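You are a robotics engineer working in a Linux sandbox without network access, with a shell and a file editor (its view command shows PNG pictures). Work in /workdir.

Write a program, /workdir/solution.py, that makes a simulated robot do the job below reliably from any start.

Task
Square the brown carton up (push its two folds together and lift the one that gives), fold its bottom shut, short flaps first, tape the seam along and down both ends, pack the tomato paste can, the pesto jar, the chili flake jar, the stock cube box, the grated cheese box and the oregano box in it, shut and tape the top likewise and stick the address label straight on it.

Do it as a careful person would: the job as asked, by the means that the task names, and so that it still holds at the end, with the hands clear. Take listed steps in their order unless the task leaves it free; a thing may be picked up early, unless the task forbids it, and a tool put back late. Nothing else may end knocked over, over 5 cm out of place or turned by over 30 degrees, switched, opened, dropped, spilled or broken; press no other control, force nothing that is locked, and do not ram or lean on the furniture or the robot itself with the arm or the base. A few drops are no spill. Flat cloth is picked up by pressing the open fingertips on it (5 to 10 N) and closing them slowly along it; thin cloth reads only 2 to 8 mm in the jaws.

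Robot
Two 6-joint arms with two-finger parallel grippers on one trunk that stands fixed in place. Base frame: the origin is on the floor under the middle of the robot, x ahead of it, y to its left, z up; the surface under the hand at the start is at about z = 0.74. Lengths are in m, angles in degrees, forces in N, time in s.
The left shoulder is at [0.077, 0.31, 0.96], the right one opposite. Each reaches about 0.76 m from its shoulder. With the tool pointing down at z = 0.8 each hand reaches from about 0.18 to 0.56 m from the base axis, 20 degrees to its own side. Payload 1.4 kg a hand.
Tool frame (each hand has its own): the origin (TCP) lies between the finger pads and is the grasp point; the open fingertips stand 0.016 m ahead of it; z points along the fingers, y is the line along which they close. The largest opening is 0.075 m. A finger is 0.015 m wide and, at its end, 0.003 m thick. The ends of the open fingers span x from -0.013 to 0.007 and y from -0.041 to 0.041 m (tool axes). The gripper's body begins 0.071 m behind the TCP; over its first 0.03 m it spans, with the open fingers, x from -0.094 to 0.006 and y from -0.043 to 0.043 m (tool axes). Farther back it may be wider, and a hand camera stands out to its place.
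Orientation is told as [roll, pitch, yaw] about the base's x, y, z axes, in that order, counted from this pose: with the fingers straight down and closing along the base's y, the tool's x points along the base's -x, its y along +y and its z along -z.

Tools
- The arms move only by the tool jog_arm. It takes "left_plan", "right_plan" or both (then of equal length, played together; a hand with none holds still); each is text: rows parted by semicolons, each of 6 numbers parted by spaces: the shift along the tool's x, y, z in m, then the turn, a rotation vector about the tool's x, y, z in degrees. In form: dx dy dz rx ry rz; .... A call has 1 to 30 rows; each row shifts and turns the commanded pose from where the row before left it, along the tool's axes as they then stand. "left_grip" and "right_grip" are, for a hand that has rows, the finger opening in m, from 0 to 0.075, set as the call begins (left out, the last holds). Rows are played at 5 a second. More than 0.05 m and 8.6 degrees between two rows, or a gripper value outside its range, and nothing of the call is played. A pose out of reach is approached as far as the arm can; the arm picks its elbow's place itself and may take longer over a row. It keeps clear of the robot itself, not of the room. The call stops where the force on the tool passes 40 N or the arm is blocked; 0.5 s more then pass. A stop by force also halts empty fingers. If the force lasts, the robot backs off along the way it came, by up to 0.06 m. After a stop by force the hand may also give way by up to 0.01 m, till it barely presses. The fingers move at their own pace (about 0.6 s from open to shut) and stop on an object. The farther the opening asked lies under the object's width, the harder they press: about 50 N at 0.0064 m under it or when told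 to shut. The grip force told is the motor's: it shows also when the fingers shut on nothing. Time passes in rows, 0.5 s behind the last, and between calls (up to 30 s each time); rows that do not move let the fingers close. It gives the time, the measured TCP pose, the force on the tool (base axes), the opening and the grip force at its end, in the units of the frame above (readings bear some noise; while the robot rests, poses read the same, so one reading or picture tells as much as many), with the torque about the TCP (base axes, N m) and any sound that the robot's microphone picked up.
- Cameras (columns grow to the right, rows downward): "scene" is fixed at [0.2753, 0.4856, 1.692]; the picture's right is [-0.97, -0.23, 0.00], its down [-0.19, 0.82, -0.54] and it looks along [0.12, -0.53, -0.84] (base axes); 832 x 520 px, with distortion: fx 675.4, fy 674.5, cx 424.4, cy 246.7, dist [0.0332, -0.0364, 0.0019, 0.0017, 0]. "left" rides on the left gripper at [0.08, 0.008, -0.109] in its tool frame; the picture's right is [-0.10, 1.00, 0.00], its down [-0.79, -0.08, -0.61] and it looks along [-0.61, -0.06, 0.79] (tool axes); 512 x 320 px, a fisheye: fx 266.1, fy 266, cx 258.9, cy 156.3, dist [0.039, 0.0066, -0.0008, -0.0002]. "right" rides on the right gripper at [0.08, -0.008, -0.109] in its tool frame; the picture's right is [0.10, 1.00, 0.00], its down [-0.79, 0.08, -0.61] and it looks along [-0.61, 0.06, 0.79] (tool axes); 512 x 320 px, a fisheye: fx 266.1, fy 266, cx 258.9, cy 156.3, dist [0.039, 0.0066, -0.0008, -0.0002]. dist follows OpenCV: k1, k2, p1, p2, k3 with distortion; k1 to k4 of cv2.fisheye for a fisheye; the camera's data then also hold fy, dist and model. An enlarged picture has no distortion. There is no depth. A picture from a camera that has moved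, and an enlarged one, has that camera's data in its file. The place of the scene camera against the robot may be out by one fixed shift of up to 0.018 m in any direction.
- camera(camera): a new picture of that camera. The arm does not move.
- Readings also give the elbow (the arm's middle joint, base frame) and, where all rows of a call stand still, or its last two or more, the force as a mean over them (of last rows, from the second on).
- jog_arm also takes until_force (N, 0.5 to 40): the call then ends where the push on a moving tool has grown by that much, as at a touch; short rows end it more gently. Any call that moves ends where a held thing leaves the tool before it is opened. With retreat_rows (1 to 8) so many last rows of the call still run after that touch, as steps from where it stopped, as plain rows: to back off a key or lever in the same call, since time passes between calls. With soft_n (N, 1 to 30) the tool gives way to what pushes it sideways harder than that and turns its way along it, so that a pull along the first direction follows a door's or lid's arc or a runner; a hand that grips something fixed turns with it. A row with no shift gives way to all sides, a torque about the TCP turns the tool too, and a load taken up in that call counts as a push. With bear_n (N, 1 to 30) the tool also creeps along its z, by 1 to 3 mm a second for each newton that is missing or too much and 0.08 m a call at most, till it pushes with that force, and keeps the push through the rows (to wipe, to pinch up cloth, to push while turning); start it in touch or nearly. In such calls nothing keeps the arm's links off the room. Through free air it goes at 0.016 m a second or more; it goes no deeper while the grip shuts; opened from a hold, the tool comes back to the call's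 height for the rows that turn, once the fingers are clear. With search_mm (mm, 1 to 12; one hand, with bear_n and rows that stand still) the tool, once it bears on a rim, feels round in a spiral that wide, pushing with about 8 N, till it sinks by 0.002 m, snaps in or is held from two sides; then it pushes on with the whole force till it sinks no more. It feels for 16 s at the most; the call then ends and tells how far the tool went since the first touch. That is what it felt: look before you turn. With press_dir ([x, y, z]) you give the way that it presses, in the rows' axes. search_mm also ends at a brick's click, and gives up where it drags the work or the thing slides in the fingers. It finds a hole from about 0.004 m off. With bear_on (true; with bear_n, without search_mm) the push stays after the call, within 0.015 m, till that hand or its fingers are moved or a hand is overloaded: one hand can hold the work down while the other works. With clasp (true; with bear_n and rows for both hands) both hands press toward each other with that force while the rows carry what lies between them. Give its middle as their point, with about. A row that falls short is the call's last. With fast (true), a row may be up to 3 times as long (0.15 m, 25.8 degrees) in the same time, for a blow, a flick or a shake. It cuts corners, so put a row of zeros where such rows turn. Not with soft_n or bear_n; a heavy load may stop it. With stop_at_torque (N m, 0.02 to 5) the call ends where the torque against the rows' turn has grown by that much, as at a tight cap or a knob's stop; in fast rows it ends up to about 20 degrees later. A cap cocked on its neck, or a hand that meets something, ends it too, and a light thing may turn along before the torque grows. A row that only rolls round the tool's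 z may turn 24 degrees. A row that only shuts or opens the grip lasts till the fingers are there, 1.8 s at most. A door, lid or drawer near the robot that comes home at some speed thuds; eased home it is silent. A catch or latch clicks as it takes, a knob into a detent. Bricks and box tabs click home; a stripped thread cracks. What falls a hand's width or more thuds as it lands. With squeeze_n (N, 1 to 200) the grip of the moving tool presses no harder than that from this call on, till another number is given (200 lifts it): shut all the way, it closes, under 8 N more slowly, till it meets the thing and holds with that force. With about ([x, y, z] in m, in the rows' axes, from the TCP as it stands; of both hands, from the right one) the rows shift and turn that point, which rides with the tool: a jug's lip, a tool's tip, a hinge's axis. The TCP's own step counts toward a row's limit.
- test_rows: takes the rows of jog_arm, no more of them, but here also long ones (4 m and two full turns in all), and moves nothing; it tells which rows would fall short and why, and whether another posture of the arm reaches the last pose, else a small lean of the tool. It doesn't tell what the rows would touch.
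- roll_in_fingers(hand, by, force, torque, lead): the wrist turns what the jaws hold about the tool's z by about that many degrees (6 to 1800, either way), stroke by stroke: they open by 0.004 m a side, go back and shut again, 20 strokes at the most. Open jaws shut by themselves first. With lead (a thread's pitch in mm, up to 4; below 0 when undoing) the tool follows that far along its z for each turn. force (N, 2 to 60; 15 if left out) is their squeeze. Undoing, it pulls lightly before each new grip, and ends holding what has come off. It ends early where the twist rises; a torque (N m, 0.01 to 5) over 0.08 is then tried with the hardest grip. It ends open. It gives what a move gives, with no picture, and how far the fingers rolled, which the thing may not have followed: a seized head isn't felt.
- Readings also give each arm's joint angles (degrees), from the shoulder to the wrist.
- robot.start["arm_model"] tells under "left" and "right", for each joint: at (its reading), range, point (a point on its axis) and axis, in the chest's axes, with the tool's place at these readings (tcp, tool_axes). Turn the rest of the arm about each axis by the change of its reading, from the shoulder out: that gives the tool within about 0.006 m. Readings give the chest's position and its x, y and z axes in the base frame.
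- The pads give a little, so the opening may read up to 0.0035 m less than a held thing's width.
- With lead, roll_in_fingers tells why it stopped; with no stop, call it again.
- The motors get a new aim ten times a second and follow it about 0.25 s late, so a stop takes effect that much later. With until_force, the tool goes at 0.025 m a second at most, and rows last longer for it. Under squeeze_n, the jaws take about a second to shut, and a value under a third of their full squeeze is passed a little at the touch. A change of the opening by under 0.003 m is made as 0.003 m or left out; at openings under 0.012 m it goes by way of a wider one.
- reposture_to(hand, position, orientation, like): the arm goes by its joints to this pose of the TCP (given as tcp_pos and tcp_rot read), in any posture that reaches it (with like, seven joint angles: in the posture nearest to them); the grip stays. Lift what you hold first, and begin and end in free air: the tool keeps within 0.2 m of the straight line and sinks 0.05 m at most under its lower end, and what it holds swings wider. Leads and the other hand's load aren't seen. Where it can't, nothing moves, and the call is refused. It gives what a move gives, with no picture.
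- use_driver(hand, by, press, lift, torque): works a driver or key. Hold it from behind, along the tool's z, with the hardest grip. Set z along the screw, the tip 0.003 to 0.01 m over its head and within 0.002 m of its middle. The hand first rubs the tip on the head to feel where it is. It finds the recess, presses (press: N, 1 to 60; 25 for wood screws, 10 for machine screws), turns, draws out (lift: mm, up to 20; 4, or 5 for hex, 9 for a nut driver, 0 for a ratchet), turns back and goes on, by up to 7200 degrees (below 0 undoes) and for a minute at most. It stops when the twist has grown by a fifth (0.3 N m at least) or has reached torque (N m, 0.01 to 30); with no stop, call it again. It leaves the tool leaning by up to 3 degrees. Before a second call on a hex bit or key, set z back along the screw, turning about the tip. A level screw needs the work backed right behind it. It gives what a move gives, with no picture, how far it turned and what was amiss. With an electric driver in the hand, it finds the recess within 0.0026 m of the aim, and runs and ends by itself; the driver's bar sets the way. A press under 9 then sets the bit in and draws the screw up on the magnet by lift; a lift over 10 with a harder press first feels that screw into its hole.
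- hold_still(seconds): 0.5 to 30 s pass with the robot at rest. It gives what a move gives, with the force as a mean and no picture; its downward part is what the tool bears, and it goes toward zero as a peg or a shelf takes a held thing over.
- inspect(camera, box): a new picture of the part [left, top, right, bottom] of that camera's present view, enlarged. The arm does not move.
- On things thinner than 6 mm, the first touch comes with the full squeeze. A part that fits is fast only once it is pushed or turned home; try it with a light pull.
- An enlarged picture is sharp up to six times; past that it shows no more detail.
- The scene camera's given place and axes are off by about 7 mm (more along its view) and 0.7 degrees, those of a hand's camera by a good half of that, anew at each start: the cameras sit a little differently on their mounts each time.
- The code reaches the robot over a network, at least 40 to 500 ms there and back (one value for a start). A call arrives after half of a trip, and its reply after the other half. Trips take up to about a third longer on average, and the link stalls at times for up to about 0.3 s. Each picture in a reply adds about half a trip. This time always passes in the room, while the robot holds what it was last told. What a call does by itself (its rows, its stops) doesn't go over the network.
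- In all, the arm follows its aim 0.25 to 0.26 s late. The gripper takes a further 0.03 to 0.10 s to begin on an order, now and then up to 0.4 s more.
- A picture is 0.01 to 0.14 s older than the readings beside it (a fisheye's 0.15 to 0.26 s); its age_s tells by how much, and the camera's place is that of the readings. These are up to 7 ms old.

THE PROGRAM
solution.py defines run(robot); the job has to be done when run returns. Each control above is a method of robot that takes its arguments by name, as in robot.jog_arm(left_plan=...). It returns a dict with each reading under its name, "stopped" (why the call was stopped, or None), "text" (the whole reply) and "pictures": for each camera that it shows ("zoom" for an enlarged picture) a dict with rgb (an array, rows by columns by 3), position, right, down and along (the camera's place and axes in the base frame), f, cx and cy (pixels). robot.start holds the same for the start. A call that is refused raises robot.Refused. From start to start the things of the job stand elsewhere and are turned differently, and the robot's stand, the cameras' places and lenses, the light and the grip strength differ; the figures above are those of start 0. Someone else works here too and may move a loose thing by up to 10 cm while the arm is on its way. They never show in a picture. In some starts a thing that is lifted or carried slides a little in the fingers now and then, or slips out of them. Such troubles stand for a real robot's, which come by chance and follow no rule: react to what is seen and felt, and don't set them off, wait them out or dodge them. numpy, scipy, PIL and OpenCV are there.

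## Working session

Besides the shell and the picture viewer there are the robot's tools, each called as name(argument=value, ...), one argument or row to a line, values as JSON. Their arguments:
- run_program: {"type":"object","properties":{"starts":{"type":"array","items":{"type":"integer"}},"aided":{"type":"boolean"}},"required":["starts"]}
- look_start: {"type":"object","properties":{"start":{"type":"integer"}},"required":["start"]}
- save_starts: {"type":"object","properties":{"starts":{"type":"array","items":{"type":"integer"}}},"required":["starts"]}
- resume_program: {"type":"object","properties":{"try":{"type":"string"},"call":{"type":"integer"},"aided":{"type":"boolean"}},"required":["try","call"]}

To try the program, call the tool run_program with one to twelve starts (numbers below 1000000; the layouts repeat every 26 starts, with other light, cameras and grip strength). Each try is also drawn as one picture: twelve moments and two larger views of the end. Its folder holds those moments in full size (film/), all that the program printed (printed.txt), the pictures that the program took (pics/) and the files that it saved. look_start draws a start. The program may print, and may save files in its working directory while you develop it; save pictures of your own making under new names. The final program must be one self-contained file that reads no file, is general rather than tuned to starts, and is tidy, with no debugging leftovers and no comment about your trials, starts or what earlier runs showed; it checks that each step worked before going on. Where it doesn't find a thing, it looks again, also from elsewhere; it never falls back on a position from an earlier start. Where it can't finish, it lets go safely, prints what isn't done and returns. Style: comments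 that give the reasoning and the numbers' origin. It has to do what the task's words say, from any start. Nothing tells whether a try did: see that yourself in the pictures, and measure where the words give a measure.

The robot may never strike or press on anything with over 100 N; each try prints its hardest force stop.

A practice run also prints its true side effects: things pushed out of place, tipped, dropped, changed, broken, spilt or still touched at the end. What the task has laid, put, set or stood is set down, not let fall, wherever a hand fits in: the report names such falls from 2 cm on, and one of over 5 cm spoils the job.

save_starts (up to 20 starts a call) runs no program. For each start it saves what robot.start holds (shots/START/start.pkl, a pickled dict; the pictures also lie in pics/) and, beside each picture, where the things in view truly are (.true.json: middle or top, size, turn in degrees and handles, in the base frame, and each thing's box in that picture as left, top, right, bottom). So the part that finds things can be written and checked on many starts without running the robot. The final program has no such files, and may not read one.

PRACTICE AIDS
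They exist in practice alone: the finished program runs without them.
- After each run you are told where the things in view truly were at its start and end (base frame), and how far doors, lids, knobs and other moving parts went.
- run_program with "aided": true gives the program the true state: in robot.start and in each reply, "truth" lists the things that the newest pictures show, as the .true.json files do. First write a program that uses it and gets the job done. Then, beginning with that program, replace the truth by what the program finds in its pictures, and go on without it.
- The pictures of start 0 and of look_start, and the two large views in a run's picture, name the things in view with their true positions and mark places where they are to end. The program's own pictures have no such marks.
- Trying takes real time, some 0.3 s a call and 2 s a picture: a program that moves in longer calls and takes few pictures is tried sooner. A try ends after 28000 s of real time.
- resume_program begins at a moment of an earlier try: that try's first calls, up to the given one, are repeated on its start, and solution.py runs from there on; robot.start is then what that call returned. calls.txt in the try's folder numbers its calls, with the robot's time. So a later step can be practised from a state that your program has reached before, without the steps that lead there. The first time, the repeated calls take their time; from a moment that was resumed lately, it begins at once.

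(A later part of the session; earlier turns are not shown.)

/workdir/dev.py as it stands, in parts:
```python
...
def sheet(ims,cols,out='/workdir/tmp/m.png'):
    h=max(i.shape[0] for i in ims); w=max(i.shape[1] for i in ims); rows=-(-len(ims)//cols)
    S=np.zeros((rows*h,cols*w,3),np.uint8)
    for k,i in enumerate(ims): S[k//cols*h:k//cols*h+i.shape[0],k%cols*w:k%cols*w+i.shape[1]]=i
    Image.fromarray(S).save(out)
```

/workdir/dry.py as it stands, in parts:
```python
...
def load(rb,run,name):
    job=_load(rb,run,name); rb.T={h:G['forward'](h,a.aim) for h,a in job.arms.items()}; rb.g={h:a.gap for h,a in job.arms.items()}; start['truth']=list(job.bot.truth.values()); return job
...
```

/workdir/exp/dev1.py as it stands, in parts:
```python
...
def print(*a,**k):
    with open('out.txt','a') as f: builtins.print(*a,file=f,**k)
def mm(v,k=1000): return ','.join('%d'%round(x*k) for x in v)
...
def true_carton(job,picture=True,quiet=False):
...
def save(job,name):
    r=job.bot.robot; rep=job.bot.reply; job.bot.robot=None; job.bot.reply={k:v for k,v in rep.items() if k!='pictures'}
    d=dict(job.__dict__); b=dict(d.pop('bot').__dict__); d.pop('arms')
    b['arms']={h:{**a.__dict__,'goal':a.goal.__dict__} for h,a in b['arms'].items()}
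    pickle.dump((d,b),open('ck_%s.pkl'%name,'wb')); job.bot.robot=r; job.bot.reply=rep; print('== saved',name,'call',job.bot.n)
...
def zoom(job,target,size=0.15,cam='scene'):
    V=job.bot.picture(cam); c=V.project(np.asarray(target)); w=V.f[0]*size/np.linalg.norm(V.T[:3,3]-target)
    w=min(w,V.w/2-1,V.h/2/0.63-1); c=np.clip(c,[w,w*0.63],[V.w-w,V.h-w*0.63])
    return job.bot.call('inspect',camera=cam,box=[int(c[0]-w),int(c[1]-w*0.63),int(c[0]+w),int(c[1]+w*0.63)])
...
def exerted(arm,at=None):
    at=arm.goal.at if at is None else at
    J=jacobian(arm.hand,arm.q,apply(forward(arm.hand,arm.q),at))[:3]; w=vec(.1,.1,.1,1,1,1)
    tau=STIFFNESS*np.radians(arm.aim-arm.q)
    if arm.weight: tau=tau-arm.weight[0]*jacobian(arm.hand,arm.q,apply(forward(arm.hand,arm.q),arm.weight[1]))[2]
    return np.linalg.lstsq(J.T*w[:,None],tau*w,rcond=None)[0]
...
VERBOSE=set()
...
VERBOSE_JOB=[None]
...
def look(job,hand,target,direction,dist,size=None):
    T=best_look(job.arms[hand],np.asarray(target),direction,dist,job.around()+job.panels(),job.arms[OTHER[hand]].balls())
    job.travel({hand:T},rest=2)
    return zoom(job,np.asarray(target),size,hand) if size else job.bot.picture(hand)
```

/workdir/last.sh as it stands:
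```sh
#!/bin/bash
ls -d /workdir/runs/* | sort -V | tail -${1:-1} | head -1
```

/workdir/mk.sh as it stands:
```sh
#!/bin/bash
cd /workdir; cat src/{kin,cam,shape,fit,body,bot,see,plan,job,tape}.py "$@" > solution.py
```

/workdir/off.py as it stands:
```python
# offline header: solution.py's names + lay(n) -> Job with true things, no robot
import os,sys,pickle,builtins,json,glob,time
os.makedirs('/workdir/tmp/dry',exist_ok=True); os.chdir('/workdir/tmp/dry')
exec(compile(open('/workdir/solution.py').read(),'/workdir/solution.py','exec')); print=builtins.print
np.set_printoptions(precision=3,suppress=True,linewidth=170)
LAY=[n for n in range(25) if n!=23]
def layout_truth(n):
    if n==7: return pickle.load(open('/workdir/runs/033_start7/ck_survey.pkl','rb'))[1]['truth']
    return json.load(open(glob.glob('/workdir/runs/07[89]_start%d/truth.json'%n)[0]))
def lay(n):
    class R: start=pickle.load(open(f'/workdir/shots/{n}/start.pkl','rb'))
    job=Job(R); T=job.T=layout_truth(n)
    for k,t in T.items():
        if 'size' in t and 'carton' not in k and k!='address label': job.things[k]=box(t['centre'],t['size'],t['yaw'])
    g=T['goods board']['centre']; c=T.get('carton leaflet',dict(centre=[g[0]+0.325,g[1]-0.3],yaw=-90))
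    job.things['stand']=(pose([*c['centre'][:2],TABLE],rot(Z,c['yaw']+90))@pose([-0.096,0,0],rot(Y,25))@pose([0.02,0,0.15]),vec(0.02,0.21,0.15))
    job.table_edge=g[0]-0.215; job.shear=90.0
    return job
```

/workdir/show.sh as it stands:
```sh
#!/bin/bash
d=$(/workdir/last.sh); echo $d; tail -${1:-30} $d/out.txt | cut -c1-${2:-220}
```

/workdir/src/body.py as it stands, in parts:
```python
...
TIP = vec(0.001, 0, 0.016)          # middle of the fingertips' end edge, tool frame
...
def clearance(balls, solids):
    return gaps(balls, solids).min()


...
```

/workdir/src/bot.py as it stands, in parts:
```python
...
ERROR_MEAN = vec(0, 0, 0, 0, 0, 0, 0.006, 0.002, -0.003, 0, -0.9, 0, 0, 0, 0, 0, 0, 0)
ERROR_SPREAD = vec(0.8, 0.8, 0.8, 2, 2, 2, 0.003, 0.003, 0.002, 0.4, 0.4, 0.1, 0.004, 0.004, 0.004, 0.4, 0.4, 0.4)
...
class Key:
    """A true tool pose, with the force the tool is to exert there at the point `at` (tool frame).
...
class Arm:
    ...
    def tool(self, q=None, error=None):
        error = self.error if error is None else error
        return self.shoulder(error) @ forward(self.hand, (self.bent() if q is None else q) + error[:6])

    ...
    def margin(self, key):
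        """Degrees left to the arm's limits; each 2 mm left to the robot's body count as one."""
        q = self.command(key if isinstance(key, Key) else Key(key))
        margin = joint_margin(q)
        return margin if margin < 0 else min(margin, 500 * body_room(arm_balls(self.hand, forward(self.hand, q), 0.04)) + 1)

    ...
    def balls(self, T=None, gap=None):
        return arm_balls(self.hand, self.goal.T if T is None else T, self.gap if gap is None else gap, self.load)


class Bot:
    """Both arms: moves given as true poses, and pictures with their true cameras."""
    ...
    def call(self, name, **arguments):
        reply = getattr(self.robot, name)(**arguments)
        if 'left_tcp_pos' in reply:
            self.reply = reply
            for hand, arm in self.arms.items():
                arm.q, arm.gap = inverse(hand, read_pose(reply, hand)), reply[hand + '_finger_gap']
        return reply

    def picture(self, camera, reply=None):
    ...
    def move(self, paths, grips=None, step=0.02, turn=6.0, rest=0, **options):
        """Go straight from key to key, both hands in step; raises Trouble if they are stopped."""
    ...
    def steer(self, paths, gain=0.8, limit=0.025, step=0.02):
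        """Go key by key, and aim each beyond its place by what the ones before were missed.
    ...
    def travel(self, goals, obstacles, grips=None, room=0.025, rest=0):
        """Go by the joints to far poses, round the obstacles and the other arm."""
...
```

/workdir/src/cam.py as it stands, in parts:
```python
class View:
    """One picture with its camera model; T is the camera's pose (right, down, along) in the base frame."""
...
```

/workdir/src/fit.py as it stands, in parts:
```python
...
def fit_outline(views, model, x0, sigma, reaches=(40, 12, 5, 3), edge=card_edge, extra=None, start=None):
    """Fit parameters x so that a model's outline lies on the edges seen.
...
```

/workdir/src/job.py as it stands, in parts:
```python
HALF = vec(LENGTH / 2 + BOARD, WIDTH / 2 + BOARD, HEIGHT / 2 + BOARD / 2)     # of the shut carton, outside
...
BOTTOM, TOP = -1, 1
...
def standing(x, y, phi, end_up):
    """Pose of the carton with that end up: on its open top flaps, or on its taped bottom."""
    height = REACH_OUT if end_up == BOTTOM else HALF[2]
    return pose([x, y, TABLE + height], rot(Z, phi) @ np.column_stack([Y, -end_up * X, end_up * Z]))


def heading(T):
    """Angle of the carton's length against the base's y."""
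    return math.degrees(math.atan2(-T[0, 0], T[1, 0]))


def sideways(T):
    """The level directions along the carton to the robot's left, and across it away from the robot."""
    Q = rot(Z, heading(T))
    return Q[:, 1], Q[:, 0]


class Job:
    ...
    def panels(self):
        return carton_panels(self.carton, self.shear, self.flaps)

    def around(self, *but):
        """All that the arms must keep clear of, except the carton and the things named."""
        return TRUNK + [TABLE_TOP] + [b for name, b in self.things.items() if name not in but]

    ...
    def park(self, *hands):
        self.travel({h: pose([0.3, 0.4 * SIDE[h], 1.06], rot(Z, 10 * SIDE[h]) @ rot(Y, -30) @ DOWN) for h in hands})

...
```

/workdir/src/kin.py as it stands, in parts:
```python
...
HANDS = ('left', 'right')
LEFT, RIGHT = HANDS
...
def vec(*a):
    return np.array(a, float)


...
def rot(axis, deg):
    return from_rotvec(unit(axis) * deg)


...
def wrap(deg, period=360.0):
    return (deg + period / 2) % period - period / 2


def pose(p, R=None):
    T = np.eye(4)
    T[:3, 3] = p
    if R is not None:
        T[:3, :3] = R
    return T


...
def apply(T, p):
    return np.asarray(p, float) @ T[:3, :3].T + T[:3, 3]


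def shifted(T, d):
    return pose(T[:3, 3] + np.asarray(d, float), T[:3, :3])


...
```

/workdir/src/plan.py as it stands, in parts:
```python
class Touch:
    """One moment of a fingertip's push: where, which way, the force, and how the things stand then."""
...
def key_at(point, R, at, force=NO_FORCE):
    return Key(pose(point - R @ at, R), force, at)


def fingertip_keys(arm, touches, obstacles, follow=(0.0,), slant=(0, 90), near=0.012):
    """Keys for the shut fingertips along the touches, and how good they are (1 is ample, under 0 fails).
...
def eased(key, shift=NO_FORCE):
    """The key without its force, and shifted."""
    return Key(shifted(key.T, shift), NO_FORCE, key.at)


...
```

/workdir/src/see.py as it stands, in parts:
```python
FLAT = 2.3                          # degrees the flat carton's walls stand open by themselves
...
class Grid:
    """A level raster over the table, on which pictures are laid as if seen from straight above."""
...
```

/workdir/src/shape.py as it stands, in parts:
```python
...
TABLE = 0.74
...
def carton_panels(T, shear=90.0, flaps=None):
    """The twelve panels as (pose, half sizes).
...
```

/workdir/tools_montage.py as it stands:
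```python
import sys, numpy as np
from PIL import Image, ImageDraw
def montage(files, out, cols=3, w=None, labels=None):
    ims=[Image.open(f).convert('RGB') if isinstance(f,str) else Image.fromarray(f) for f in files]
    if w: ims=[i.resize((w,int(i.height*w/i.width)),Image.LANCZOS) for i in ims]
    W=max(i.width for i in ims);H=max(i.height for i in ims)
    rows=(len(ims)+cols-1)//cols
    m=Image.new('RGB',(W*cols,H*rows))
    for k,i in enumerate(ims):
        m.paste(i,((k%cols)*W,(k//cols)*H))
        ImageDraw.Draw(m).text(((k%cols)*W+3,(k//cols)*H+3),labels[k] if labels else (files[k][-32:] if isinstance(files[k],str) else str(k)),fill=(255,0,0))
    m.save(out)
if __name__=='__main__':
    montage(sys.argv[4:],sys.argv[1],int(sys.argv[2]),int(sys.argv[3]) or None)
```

View /workdir/tmp/m.png

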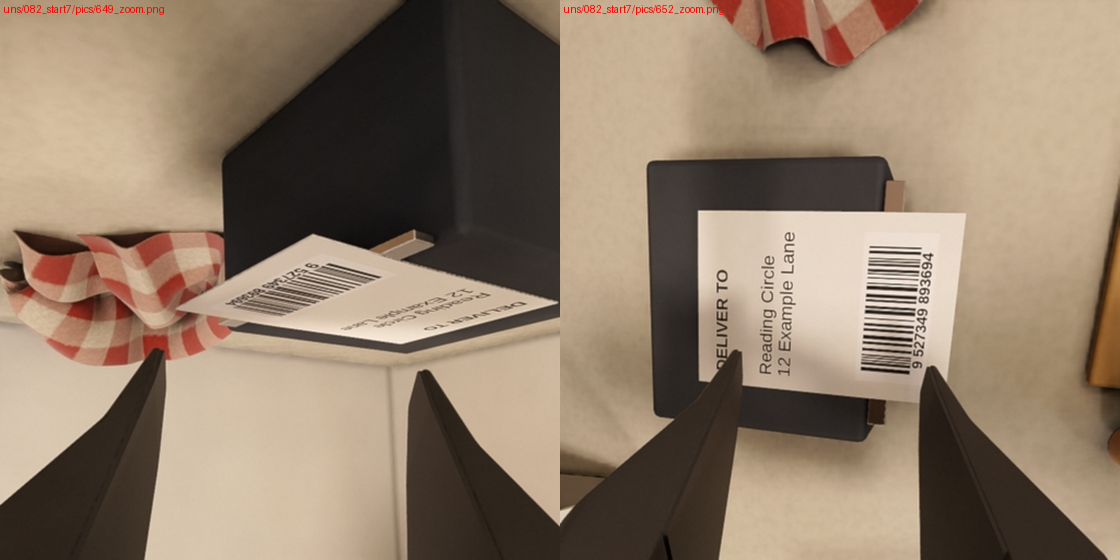

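```bash
cd /workdir && cat > src/label.py <<'E'


LABEL_LENGTH, LABEL_WIDTH, LABEL_HEIGHT = 0.114, 0.076, TABLE + 0.075
BITE = 0.012                        # of the 0.02 that overhang the feeder's bar


def pinch(edge, pitch, side):
    """Tool pose that has the label between the fingertips; `edge` is the middle of its near edge, x along it."""
    R = edge[:3, :3] @ rot(Y, pitch) @ np.column_stack([side * Y, side * Z, X])
    return key_at(apply(edge, (BITE, 0, 0)), R, TIP).T
E
sed -i 's/job,tape}/job,tape,label}/' mk.sh
cat > exp/h3.py <<'E'
def lab(job):
    t=job.bot.now.get('address label'); print('label',t and {k:v for k,v in t.items() if k not in('box','name')},'gap',job.arms[RIGHT].gap,'F',mm(exerted(job.arms[RIGHT]),1))
def run(robot):
    job=load(robot,'081_start7','taped'); bot=job.bot; VERBOSE_JOB[0]=job; arm=job.arms[RIGHT]; VERBOSE.add('steer')
    t=bot.truth['address label']; E=pose(t['centre'],rot(Z,t['yaw']+90))@pose((-0.057,0,0))
    u,ah=sideways(job.carton); P=pose(job.carton[:3,3]+HALF[2]*Z-0.075*u-0.042*ah,rot(Z,heading(job.carton)+90))
    for side in (1,-1):
        for p in (15,20,25,30,35,40):
            T=pinch(E,p,side); Q=pinch(shifted(P,0.006*Z),p,side)
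            print(side,p,'m %.0f %.0f'%(arm.margin(T),arm.margin(pinch(E@pose((-0.05,0,0)),p,side))),mm([clearance(arm.balls(T,0.02),job.around('label feeder')),clearance(arm.balls(pinch(E@pose((-0.04,0,0)),p,side),0.02),job.around('label feeder'))]),'put m %.0f'%arm.margin(Q),mm([clearance(arm.balls(Q,0.004),job.around()+job.panels())]))
    side,p=SIDE_,PITCH_
    job.travel({RIGHT:pinch(E@pose((-0.035,0,0.015)),p,side)},{RIGHT:0.022},rest=2); bot.picture(RIGHT)
    bot.steer({RIGHT:[Key(pinch(E@pose((x,0,0)),p,side)) for x in (-0.025,-0.02,-0.008,0)]},step=0.01); zoom(job,E[:3,3]+0.02*X,0.07,RIGHT)
    bot.move({RIGHT:[arm.goal]},{RIGHT:0.0},rest=4); zoom(job,E[:3,3]+0.02*X,0.07,RIGHT); lab(job)
    for d in ((-0.004,0,0.01),(-0.012,0,0.03),(-0.03,0,0.06),(-0.05,0,0.1)):
        bot.move({RIGHT:[pinch(E@pose(d),p,side)]},step=0.006); bot.picture(RIGHT); lab(job)
    zoom(job,apply(arm.tool(),(0,0,0.06)),0.09,RIGHT); zoom(job,apply(arm.tool(),(0,0,0.04)),0.12); save(job,'label')
SIDE_,PITCH_=1,25
E
./mk.sh exp/dev1.py exp/h3.py && python3 dry.py 7 2>&1 | tail -2; head -12 tmp/dry/out.txt
```

```text
dry ok, robot time 14, cpu 0
1 15 m 26 21 3,-12 put m -39 -4
1 20 m 37 32 4,-5 put m -17 1
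1 25 m 47 43 9,3 put m -7 1
1 30 m 51 52 16,8 put m 0 2
1 35 m 53 54 23,13 put m 5 2
1 40 m 55 57 30,17 put m 10 2
-1 15 m 14 6 0,-12 put m -6 -4
-1 20 m 16 14 2,-5 put m -12 1
-1 25 m 14 12 7,2 put m -19 1
-1 30 m 12 10 14,7 put m -25 2
-1 35 m 10 8 22,12 put m -31 2
-1 40 m 9 7 29,17 put m -35 2
```

```bash
cd /workdir && sed -i 's/^SIDE_,PITCH_=1,25/SIDE_,PITCH_=1,32/; s/for side in (1,-1):/for side in ():/' exp/h3.py; ./mk.sh exp/dev1.py exp/h3.py && python3 dry.py 7 2>&1 | tail -1
```

```text
dry ok, robot time 14, cpu 0
```

resume_program(
  try="081_start7",
  call=571,
  aided=true,
)

```text
start 7: the program ran to its end; ended at 1045 s after 23 calls; force stops 0; side effects: parcel label is still touched; picture: runs/083_start7/film.png
truly, at the start (base frame, m): brown carton middle [0.451, -0.115, 0.742], turned -85.0 degrees; tomato paste can middle [0.545, 0.136, 0.78], turned 83.0 degrees; brown carton inside top [0.407, -0.119, 0.828], turned -85.0 degrees; pesto jar middle [0.447, 0.14, 0.782], turned 88.0 degrees; chili flake jar middle [0.349, 0.143, 0.784], turned 93.0 degrees; stock cube box middle [0.548, 0.236, 0.764], turned 87.0 degrees; grated cheese box middle [0.45, 0.24, 0.778], turned 92.0 degrees; oregano box middle [0.352, 0.243, 0.774], turned 86.0 degrees; address label middle [0.608, -0.493, 0.815], turned -89.0 degrees; brown carton front bottom flap middle [0.357, -0.123, 0.742], turned to 0.0 degrees (shut 90.0, open 0.0); brown carton left bottom flap middle [0.358, -0.088, 0.749], turned to 0.0 degrees (shut 90.0, open 0.0); brown carton back bottom flap middle [0.373, -0.293, 0.752], turned to 0.0 degrees (shut 90.0, open 0.0); brown carton left wall middle [0.448, -0.08, 0.749], turned to 2.0 degrees (shut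 90.0, open 0.0); brown carton back wall middle [0.467, -0.284, 0.752], turned to 178.0 degrees (shut 90.0, open 0.0); brown carton left top flap middle [0.537, -0.072, 0.749], turned to 0.0 degrees (shut 90.0, open 0.0); brown carton front top flap middle [0.544, -0.106, 0.742], turned to 0.0 degrees (shut 90.0, open 0.0)
truly, at the end (base frame, m): brown carton middle [0.58, -0.104, 0.792], turned -79.0 degrees; address label middle [0.549, -0.493, 0.881], turned -89.0 degrees; red tape gun middle [0.4, -0.576, 0.778], turned 90.0 degrees; label feeder middle [0.634, -0.492, 0.777], turned -89.0 degrees; packing board middle [0.403, -0.628, 0.744], turned -90.0 degrees; brown carton right wall middle [0.519, -0.243, 0.792], turned to 87.8 degrees (shut 90.0, open 0.0); red napkin middle [0.619, -0.708, 0.758], its own corners [[0.614, -0.793, 0.741], [0.533, -0.675, 0.741], [0.562, -0.663, 0.741], [0.719, -0.675, 0.741]], 29% lying open; brown carton right top flap middle [0.509, -0.201, 0.839], turned to 89.8 degrees (shut 90.0, open 0.0); brown carton back top flap middle [0.453, -0.135, 0.843], turned to 90.1 degrees (shut 90.0, open 0.0); brown carton back wall middle [0.411, -0.143, 0.792], turned to 92.2 degrees (shut 90.0, open 0.0); brown carton front top flap middle [0.538, -0.112, 0.843], turned to 90.1 degrees (shut 90.0, open 0.0); goods board middle [0.448, 0.19, 0.744], turned 88.0 degrees; blue t-shirt middle [0.645, 0.406, 0.781], its own corners (two of the hem, then the upper outer ends) [[0.759, 0.408, 0.743], [0.645, 0.405, 0.741], [0.744, 0.481, 0.741], [0.723, 0.345, 0.741]], the middle of its top edge [0.524, 0.441, 0.743], 12% lying open
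truly, parts that move: brown carton front bottom flap turns from 90 (shut) to 0 (open) degrees: 0 at the start, 0 to 0 on the way, 0 at the end; brown carton left bottom flap turns from 90 (shut) to 0 (open) degrees: 0 at the start, 0 to 0 on the way, 0 at the end; brown carton back bottom flap turns from 90 (shut) to 0 (open) degrees: 0 at the start, 0 to 0 on the way, 0 at the end; brown carton left wall turns from 90 (shut) to 0 (open) degrees: 2 at the start, 2 to 2 on the way, 2 at the end; brown carton back wall turns from 90 (shut) to 0 (open) degrees: 178 at the start, 92.2 to 178 on the way, 92.2 at the end; brown carton left top flap turns from 90 (shut) to 0 (open) degrees: 0 at the start, 0 to 0 on the way, 0 at the end; brown carton front top flap turns from 90 (shut) to 0 (open) degrees: 0 at the start, 0 to 90.1 on the way, 90.1 at the end; brown carton right wall turns from 90 (shut) to 0 (open) degrees: 87.8 at the start, 87.8 to 87.8 on the way, 87.8 at the end
```

```bash
cd /workdir && ./show.sh 9 300; d=$(./last.sh); z=$(ls $d/pics/*zoom.png | tail -4); python3 tools_montage.py tmp/m.png 4 380 $z
```

```text
/workdir/runs/083_start7
2,0,-4 | 1,-1,-1 | 1,0,1 | 0,0,1 | label {'centre': [0.61, -0.493, 0.825], 'size': [0.076, 0.114, 0.0], 'yaw': -89.0, 'tilt': 0, 'foot_top_z': [0.815, 0.834]} gap 0.0003 F -5,-2,0
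label {'centre': [0.609, -0.493, 0.825], 'size': [0.076, 0.114, 0.0], 'yaw': -89.0, 'tilt': 0, 'foot_top_z': [0.815, 0.835]} gap 0.0003 F -10,-3,4
label {'centre': [0.598, -0.49, 0.832], 'size': [0.076, 0.114, 0.0], 'yaw': -89.0, 'tilt': 16, 'foot_top_z': [0.815, 0.849]} gap 0.0003 F -12,-3,7
label {'centre': [0.575, -0.492, 0.847], 'size': [0.076, 0.114, 0.0], 'yaw': -89.0, 'tilt': 35, 'foot_top_z': [0.815, 0.879]} gap 0.0003 F -14,-3,8
label {'centre': [0.55, -0.493, 0.88], 'size': [0.076, 0.114, 0.0], 'yaw': -89.0, 'tilt': 45, 'foot_top_z': [0.842, 0.918]} gap 0.0003 F -14,-3,7
== saved label call 594
```

View /workdir/tmp/m.png

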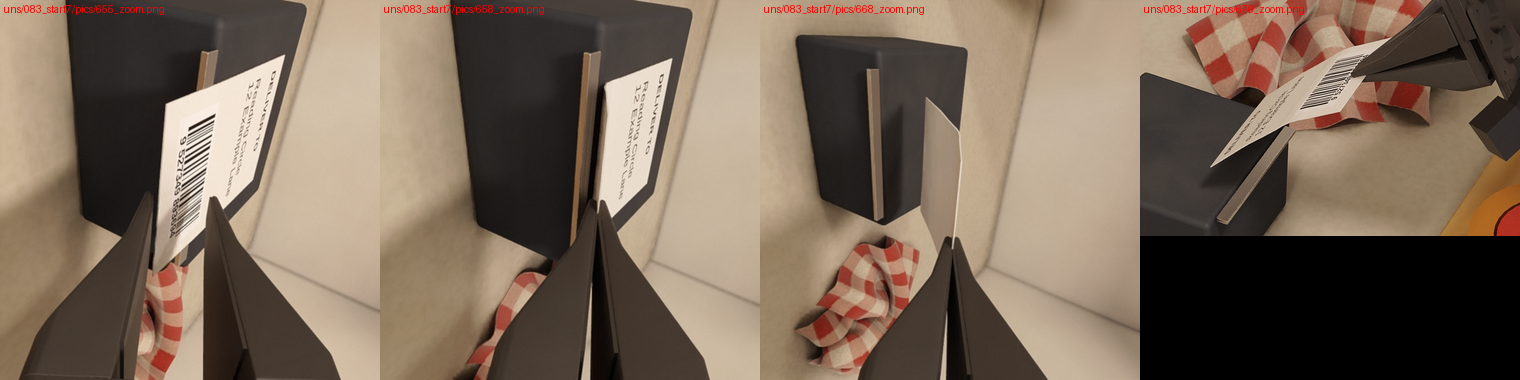

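```bash
cd /workdir
cat > exp/h4.py <<'E'
def lab(job,pic=True):
    if pic: job.bot.call('camera',camera='scene')
    t=job.bot.now.get('address label'); u,ah=sideways(job.carton)
    if t: d=vec(*t['centre'])-job.carton[:3,3]; print('label',mm([d@u,d@ah,d[2]]),'yaw %.1f'%wrap(t['yaw']-heading(job.carton),180),t['tilt'],t['foot_top_z'],'gap',job.arms[RIGHT].gap)
def run(robot):
    job=load(robot,'083_start7','label'); bot=job.bot; VERBOSE_JOB[0]=job; arm=job.arms[RIGHT]; L=job.arms[LEFT]; VERBOSE.add('steer')
    u,ah=sideways(job.carton); P=pose(job.carton[:3,3]+(HALF[2]+0.001)*Z-0.075*u-0.042*ah,rot(Z,heading(job.carton)+90))
    p,side=40,1
    def at(x,z,p=p): return pinch(P@pose((x,0,z)),p,side)
    arm.load=np.array([(0,0,z,0.03) for z in (0.05,0.09)])
    job.travel({RIGHT:at(0.035,0.11)},rest=2); arm.load=None; lab(job)
    bot.steer({RIGHT:[Key(at(x,z)) for x,z in ((0.035,0.095),(0.035,0.085),(0.034,0.075))]},step=0.01); lab(job)
    bot.steer({RIGHT:[Key(at(x,z)) for x,z in ((0.026,0.06),(0.017,0.045),(0.01,0.03),(0.006,0.018))]},step=0.01); lab(job); zoom(job,apply(P,(0.057,0,0)),0.12)
    t=Touch(apply(P,(0.07,0,0)),-Z,-7*Z,job.panels()); t.avoid=arm.balls()
    (k,),m=fingertip_keys(L,[t],job.around()); print(m)
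    job.travel({LEFT:eased(k,0.03*Z).T},{LEFT:0.0}); bot.move({LEFT:[eased(k,-0.002*Z),k]},step=0.008); lab(job)
    bot.move({RIGHT:[at(0.006,0.018)]},{RIGHT:0.012},rest=3); lab(job); zoom(job,apply(P,(0.057,0,0)),0.12)
    bot.move({RIGHT:[at(-0.01,0.02),at(-0.03,0.03),at(-0.04,0.06)]},step=0.005); lab(job); zoom(job,apply(P,(0.057,0,0)),0.12)
    job.park(RIGHT)
    for x in (0.05,0.025,0.008,0.1):
        k2=Key(shifted(k.T,(x-0.07)*u),k.force,k.at)
        bot.move({LEFT:[eased(L.goal),eased(L.goal,0.015*Z),eased(k2,0.015*Z),eased(k2,-0.002*Z),k2]},step=0.008); lab(job)
    bot.move({LEFT:[eased(L.goal),eased(L.goal,0.04*Z)]})
    look(job,LEFT,apply(P,(0.057,0,0)),vec(0.5,-0.6,-0.6),0.22,0.12); lab(job,False); true_carton(job)
    job.park(LEFT); save(job,'done')
E
./mk.sh exp/dev1.py exp/h4.py && python3 dry.py 7 2>&1 | tail -1
```

```text
Trouble: no free way for the right hand to [ 0.46 -0.17  0.96]
```

```bash
cd /workdir && cat > tmp/t3.py <<'E'
exec(open('/workdir/off.py').read())
job=lay(7); arm=job.arms[RIGHT]
for x,y,phi in ((0.495,-0.12,11),(0.54,-0.06,20),(0.58,0,30),(0.48,-0.2,5),(0.48,-0.12,0),(0.48,-0.12,-15),(0.5,-0.06,-10),(0.5,-0.06,0)):
    C=standing(x,y,phi,TOP); u,ah=sideways(C); print(x,y,phi)
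    for w in (-0.042,0.042):
      for d in (1,-1):
        P=pose(C[:3,3]+HALF[2]*Z-0.075*d*u+w*ah,rot(Z,phi+90*d))
        r=[(side,[round(min(arm.margin(pinch(P@pose((a,0,z)),p,side)) for a,z in ((0.035,0.1),(0.006,0.018),(-0.04,0.04)))) for p in (30,35,40,45,50,55)]) for side in (1,-1)]
        if max(max(v) for s,v in r)>0: print('   w',w,'dir',d,r)
E
python3 tmp/t3.py
```

```text
0.495 -0.12 11
   w -0.042 dir 1 [(1, [-22, -14, -8, -3, 0, 1]), (-1, [-35, -40, -44, -48, -51, -54])]
0.54 -0.06 20
0.58 0 30
0.48 -0.2 5
   w -0.042 dir 1 [(1, [-19, -12, -7, -2, 2, 4]), (-1, [-26, -31, -36, -40, -44, -48])]
0.48 -0.12 0
   w -0.042 dir 1 [(1, [14, 17, 20, 21, 20, 19]), (-1, [-59, -62, -59, -60, -61, -59])]
0.48 -0.12 -15
   w -0.042 dir 1 [(1, [28, 33, 38, 43, 40, 35]), (-1, [-54, -52, -50, -48, -46, -44])]
   w 0.042 dir 1 [(1, [28, 33, 32, 27, 23, 18]), (-1, [-56, -54, -53, -51, -50, -48])]
0.5 -0.06 -10
   w -0.042 dir 1 [(1, [29, 34, 39, 43, 37, 32]), (-1, [-44, -44, -43, -42, -41, -39])]
   w 0.042 dir 1 [(1, [25, 20, 15, 11, 6, 1]), (-1, [-48, -47, -47, -46, -45, -44])]
0.5 -0.06 0
   w -0.042 dir 1 [(1, [28, 29, 29, 27, 24, 20]), (-1, [-54, -58, -61, -61, -58, -56])]
```

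```bash
cd /workdir && sed -i 's/-0.075\*u-0.042\*ah,rot(Z,heading(job.carton)+90))/-0.075*u-0.042*ah,rot(Z,heading(job.carton)+70)); u=P[:3,0]/; s/p,side=40,1/p,side=35,1/' exp/h4.py; ./mk.sh exp/dev1.py exp/h4.py && python3 dry.py 7 2>&1 | tail -1
```

```text
dry ok, robot time 44, cpu 1
```

resume_program(
  try="083_start7",
  call=594,
  aided=true,
)

```text
start 7: the program ran to its end; ended at 1099 s after 39 calls; force stops 0; side effects: none; picture: runs/084_start7/film.png
truly, at the start (base frame, m): brown carton middle [0.451, -0.115, 0.742], turned -85.0 degrees; tomato paste can middle [0.545, 0.136, 0.78], turned 83.0 degrees; brown carton inside top [0.407, -0.119, 0.828], turned -85.0 degrees; pesto jar middle [0.447, 0.14, 0.782], turned 88.0 degrees; chili flake jar middle [0.349, 0.143, 0.784], turned 93.0 degrees; stock cube box middle [0.548, 0.236, 0.764], turned 87.0 degrees; grated cheese box middle [0.45, 0.24, 0.778], turned 92.0 degrees; oregano box middle [0.352, 0.243, 0.774], turned 86.0 degrees; address label middle [0.608, -0.493, 0.815], turned -89.0 degrees; brown carton front bottom flap middle [0.357, -0.123, 0.742], turned to 0.0 degrees (shut 90.0, open 0.0); brown carton left bottom flap middle [0.358, -0.088, 0.749], turned to 0.0 degrees (shut 90.0, open 0.0); brown carton back bottom flap middle [0.373, -0.293, 0.752], turned to 0.0 degrees (shut 90.0, open 0.0); brown carton left wall middle [0.448, -0.08, 0.749], turned to 2.0 degrees (shut 90.0, open 0.0); brown carton back wall middle [0.467, -0.284, 0.752], turned to 178.0 degrees (shut 90.0, open 0.0); brown carton left top flap middle [0.537, -0.072, 0.749], turned to 0.0 degrees (shut 90.0, open 0.0); brown carton front top flap middle [0.544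, -0.106, 0.742], turned to 0.0 degrees (shut 90.0, open 0.0)
truly, at the end (base frame, m): brown carton middle [0.58, -0.104, 0.792], turned -79.0 degrees; address label middle [0.473, -0.142, 0.845], turned -9.0 degrees; red tape gun middle [0.4, -0.576, 0.778], turned 90.0 degrees; brown carton right top flap middle [0.509, -0.201, 0.839], turned to 89.7 degrees (shut 90.0, open 0.0); brown carton back top flap middle [0.453, -0.135, 0.843], turned to 90.0 degrees (shut 90.0, open 0.0); brown carton right wall middle [0.519, -0.243, 0.792], turned to 87.8 degrees (shut 90.0, open 0.0); brown carton back wall middle [0.411, -0.143, 0.792], turned to 92.2 degrees (shut 90.0, open 0.0); packing board middle [0.403, -0.628, 0.744], turned -90.0 degrees; goods board middle [0.448, 0.19, 0.744], turned 88.0 degrees; brown carton front top flap middle [0.538, -0.112, 0.843], turned to 90.0 degrees (shut 90.0, open 0.0); blue t-shirt middle [0.645, 0.406, 0.781], its own corners (two of the hem, then the upper outer ends) [[0.759, 0.408, 0.743], [0.645, 0.405, 0.741], [0.744, 0.481, 0.741], [0.723, 0.345, 0.741]], the middle of its top edge [0.524, 0.441, 0.743], 12% lying open; label feeder middle [0.634, -0.492, 0.777], turned -89.0 degrees
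truly, parts that move: brown carton front bottom flap turns from 90 (shut) to 0 (open) degrees: 0 at the start, 0 to 0 on the way, 0 at the end; brown carton left bottom flap turns from 90 (shut) to 0 (open) degrees: 0 at the start, 0 to 89.7 on the way, 89.7 at the end; brown carton back bottom flap turns from 90 (shut) to 0 (open) degrees: 0 at the start, 0 to 0 on the way, 0 at the end; brown carton left wall turns from 90 (shut) to 0 (open) degrees: 2 at the start, 2 to 87.8 on the way, 87.8 at the end; brown carton back wall turns from 90 (shut) to 0 (open) degrees: 178 at the start, 92.2 to 178 on the way, 92.2 at the end; brown carton left top flap turns from 90 (shut) to 0 (open) degrees: 0 at the start, 0 to 89.8 on the way, 89.7 at the end; brown carton front top flap turns from 90 (shut) to 0 (open) degrees: 0 at the start, 0 to 90.1 on the way, 90 at the end; brown carton right wall turns from 90 (shut) to 0 (open) degrees: 87.8 at the start, 87.8 to 87.8 on the way, 87.8 at the end
```

```bash
cd /workdir && ./show.sh 16 200; d=$(./last.sh); z=$(ls $d/pics/*zoom.png | tail -4); python3 tools_montage.py tmp/m.png 4 400 $z
```

```text
/workdir/runs/084_start7
label 0,-16,128 yaw -20.0 47 [0.88, 0.959] gap 0.0003
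3,0,-2 | 1,0,0 | 0,0,0 | label 0,-21,96 yaw -20.0 47 [0.847, 0.927] gap 0.0003
3,0,-3 | 1,0,-1 | 0,-1,0 | 1,1,1 | label -13,-25,67 yaw -20.0 4 [0.845, 0.871] gap 0.0003
1.9150343819275633
label -13,-25,66 yaw -20.0 3 [0.845, 0.87] gap 0.0003
label -15,-25,63 yaw -20.0 1 [0.845, 0.862] gap 0.0122
label -17,-26,55 yaw -20.0 1 [0.845, 0.847] gap 0.0122
label -17,-26,55 yaw -20.0 0 [0.845, 0.847] gap 0.0122
label -17,-26,55 yaw -20.0 0 [0.845, 0.847] gap 0.0122
label -17,-26,55 yaw -20.0 0 [0.845, 0.847] gap 0.0122
label -17,-26,54 yaw -20.0 0 [0.845, 0.845] gap 0.0122
label -17,-26,54 yaw -20.0 0 [0.845, 0.845] gap 0.0122
true carton 495,-120,792 phi 11.0 moved 0,0,1 [0.2 0.4 0. ] res 0.0005 632 t1094 C580,-104,792 y-79 t90 btf=90 ftf=90 lbf=89.7 ltf=89.7 | l d=3,0,2 | r d=4,0,-4  sh88
== saved done call 633
```

View /workdir/tmp/m.png

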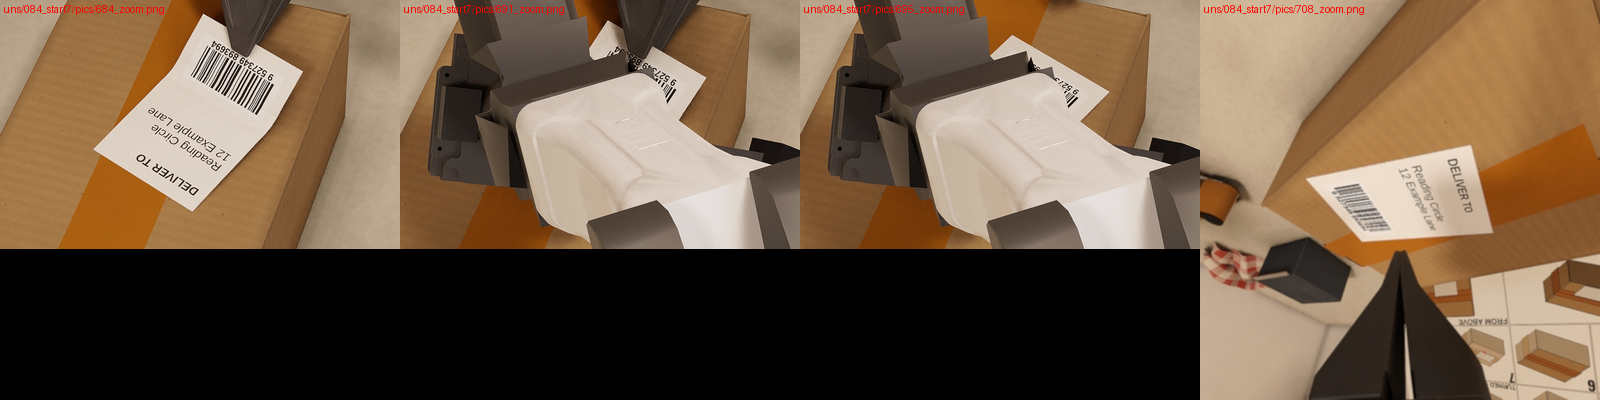

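```bash
cd /workdir
cat >> dev.py <<'E'
def views_of(n):
    d=glob.glob('/workdir/runs/07[89]_start%d'%n)[0]; out={}
    for k,vs in pickle.load(open(d+'/views.pkl','rb')).items():
        out[k]=[]
        for a in vs:
            V=View.__new__(View); V.__dict__.update(a); V.smooth=cv2.GaussianBlur(V.rgb.astype(np.float32),(0,0),0.7); out[k].append(V)
    return out,json.load(open(d+'/truth.json'))
DATA=[n for n in range(25) if n not in (7,23,14,24)]
E
cat > tmp/v1.py <<'E'
exec(open('/workdir/dev.py').read())
ims=[]
for n in (2,5,9):
    D,T=views_of(n); g=Grid((0.1,-0.85),(0.95,0.6),0.003); vs=D['over']+D['carton']
    best=np.zeros(g.xy.shape[:2]); im=np.zeros(g.xy.shape[:2]+(3,))
    for v in vs:
        c,vis=g.lay(v,TABLE); d=np.linalg.norm(g.xy-v.T[:2,3],axis=2); w=vis/(d+0.1); im[w>best]=c[w>best]; best=np.maximum(best,w)
    ims.append(im[::-1,::-1].astype(np.uint8))
D,T=views_of(9)
sheet([cv2.resize(i,(512,300)) for i in ims]+[v.rgb[:300] for v in (D['over'][0],D['over'][3],D['over'][5],D['goods'][0],D['gun'][0],D['start'][0])][:5]+[cv2.resize(D['start'][0].rgb,(480,300))],3)
E
python3 tmp/v1.py
```

```text
(no output)
```

View /workdir/tmp/m.png

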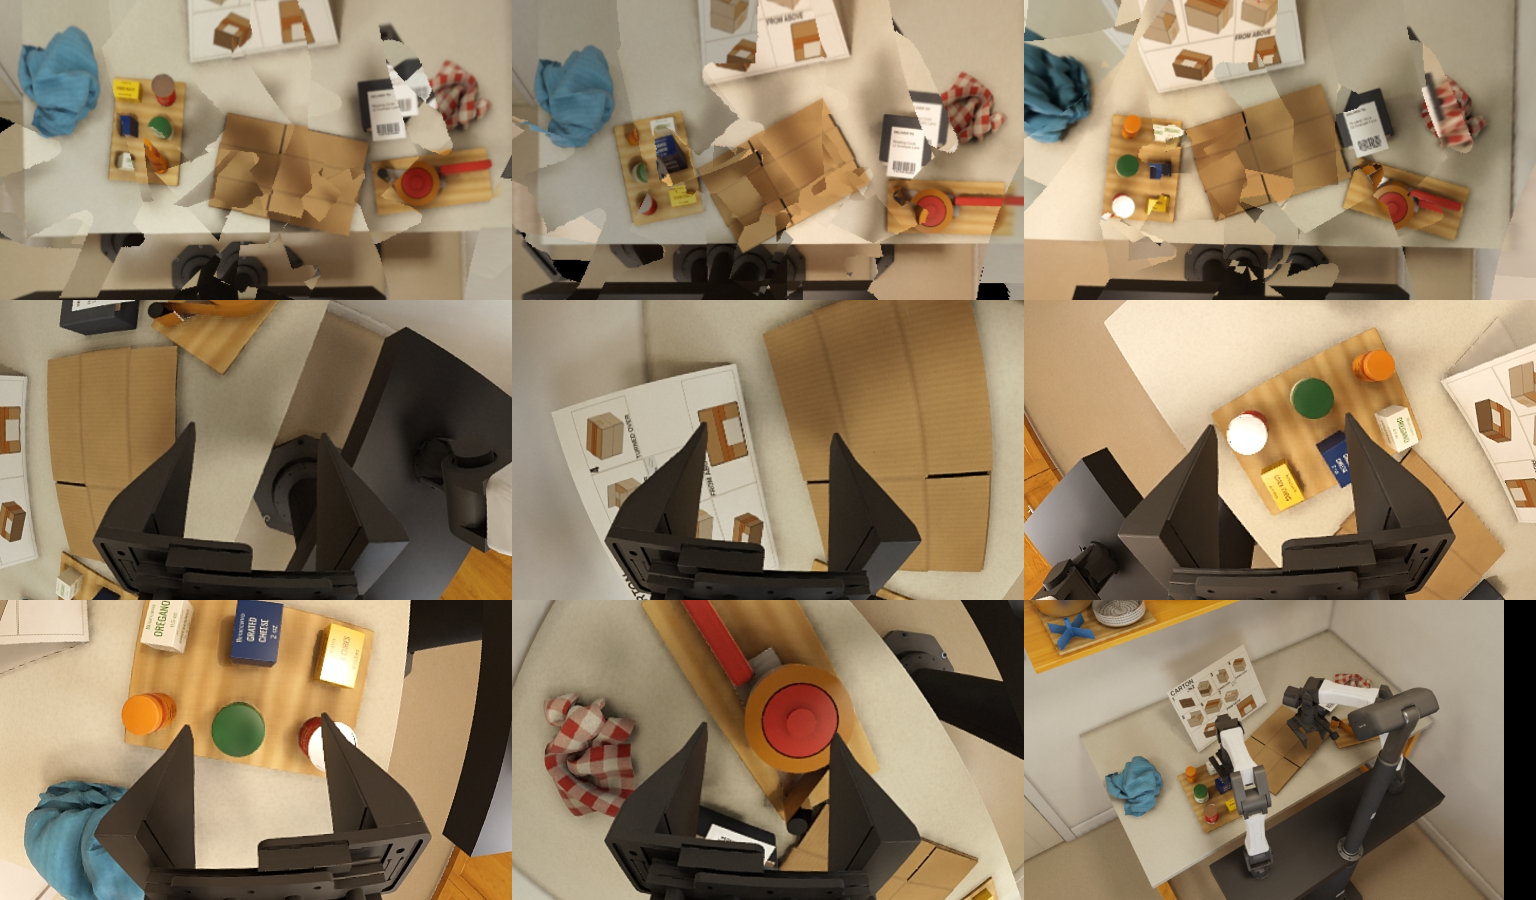

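```bash
cd /workdir && cat > tmp/v2.py <<'E'
exec(open('/workdir/dev.py').read())
import time
def bot_of(n):
    class R: start=pickle.load(open(f'/workdir/shots/{n}/start.pkl','rb'))
    bot=Bot(R); d,b=pickle.load(open(glob.glob('/workdir/runs/07[89]_start%d/ck_survey.pkl'%n)[0],'rb'))
    for h in HANDS: bot.arms[h].error=b['arms'][h]['error']; bot.arms[h].mount=b['arms'][h]['mount']
    return bot,d['carton']
if __name__=='__main__':
  for n in map(int,sys.argv[1:]):
    D,T=views_of(n); bot,C=bot_of(n); c=T['brown carton']; P=carton_panels(C,FLAT); views=D['carton']
    print(n,'err',(1000*(C[:2,3]-c['centre'][:2])).round(),'%.1f'%(math.degrees(math.atan2(-C[0,0],C[1,0]))-c['yaw']-90))
    x,_,sh=fit_outline(views,lambda x:(P,[v.T for v in views]),np.zeros(1),[1.0],(3,)); print('   share',np.round(sh,2))
    for h in HANDS: print('   ',h[0],((bot.arms[h].error-ERROR_MEAN)/ERROR_SPREAD).round(1))
E
python3 tmp/v2.py 0 1 3 4 9 20 21
```

```text
0 err [0. 2.] 1.0
   share [0.7  0.86 0.92 0.9  0.89 0.88 0.96 0.94 0.9  0.86 0.87 0.83]
    l [-1.1  0.4  0.3  1.4 -0.2 -0.5  0.9 -0.3 -0.  -0.2  0.4  0.1 -0.1  0.8  0.3 -0.8  0.1  0.2]
    r [ 1.4 -0.1  0.1  0.   1.2 -0.2 -0.9  0.2  0.4  0.3  0.3  0.2  0.6 -0.1 -0.3 -0.4 -0.1 -0.1]
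1 err [20.  6.] 0.2
   share [0.88 0.84 0.76 0.89 0.84 0.81 0.9  0.97 0.99 0.83 0.89 0.8 ]
    l [-1.1 -0.  -0.5 -0.4  0.3  1.2  0.5  0.4  0.2 -0.2  0.8  0.1 -0.1 -1.4 -0.6 -1.   0.1  0.1]
    r [ 0.4  0.4 -0.8 -2.  -0.3  1.1 -0.6 -0.4  0.6  0.4 -0.2  0.1 -0.   0.2  0.8 -1.3 -0.9 -0.4]
3 err [16.  6.] 0.3
   share [0.98 0.77 0.86 0.82 0.76 0.85 0.9  0.98 0.98 0.77 0.61 1.  ]
    l [-0.  -0.1 -0.6 -1.2  0.8 -0.6  0.2 -0.2  0.1  0.1  0.1  0.  -0.3 -0.2  1.  -0.2  0.2  0.2]
    r [ 0.5  0.1 -1.6 -0.9  0.3  1.5 -0.3  0.2  0.   0.2  0.9  0.1 -1.2 -1.5  0.4 -0.2  0.3 -0.3]
4 err [  2. -12.] -2.8
   share [1.   0.94 0.98 0.89 0.95 0.94 0.9  0.94 0.77 0.86 0.82 0.9 ]
    l [ 2.7 -0.  -0.3 -1.1  0.9 -0.5 -2.1  0.1  0.5 -0.2  0.  -0.3 -0.5 -0.7 -0.1 -1.7  0.1  0.9]
    r [-3.   0.6  0.   2.8 -0.5  0.7  2.1 -0.1  0.2  0.5 -0.4 -0.4 -0.2 -0.8  0.6 -0.9  0.3  0.1]
9 err [ 7. -6.] -1.6
   share [0.96 1.   0.88 0.95 1.   0.71 1.   0.9  0.88 1.   1.   0.91]
    l [ 1.3  0.  -0.5 -0.9  0.1 -1.  -0.9  0.1  0.2 -0.1  0.1 -0.2  0.9  0.6 -0.3 -1.5 -0.1  0. ]
    r [-1.  -0.2  0.1  0.8  0.2  0.1  0.9 -0.1  0.4 -0.6 -0.1 -0.1  0.4 -0.9 -1.8 -0.9 -0.2 -0.2]
20 err [ -9. -14.] -1.8
   share [0.89 0.97 1.   1.   0.71 1.   0.96 0.97 0.99 1.   1.   0.94]
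    l [ 2.2 -0.5 -0.3 -0.7 -0.8  0.7 -1.6  0.9  0.  -0.2  0.6 -0.3 -0.4 -0.2 -0.3 -0.1 -0.2  0.3]
    r [-2.3  0.   0.2  3.3 -0.1  1.   1.7 -0.8 -0.5 -0.2  1.1 -0.3  0.7 -0.2  1.1 -0.8 -0.1  0.1]
21 err [9. 9.] 1.6
   share [1.   0.98 1.   0.82 0.96 1.   1.   0.99 0.9  0.76 1.   0.99]
    l [-1.8 -0.4 -0.   0.9 -0.   1.7  0.9  0.  -0.2  0.1  0.6  0.2  0.9 -0.2  2.2 -0.4  0.5 -0.4]
    r [ 0.4 -0.3 -1.1 -0.8 -0.7  0.7 -0.9 -0.1  0.2  0.5  1.2  0.1 -0.2 -1.2 -0.2 -0.8  0.5  0.1]
```

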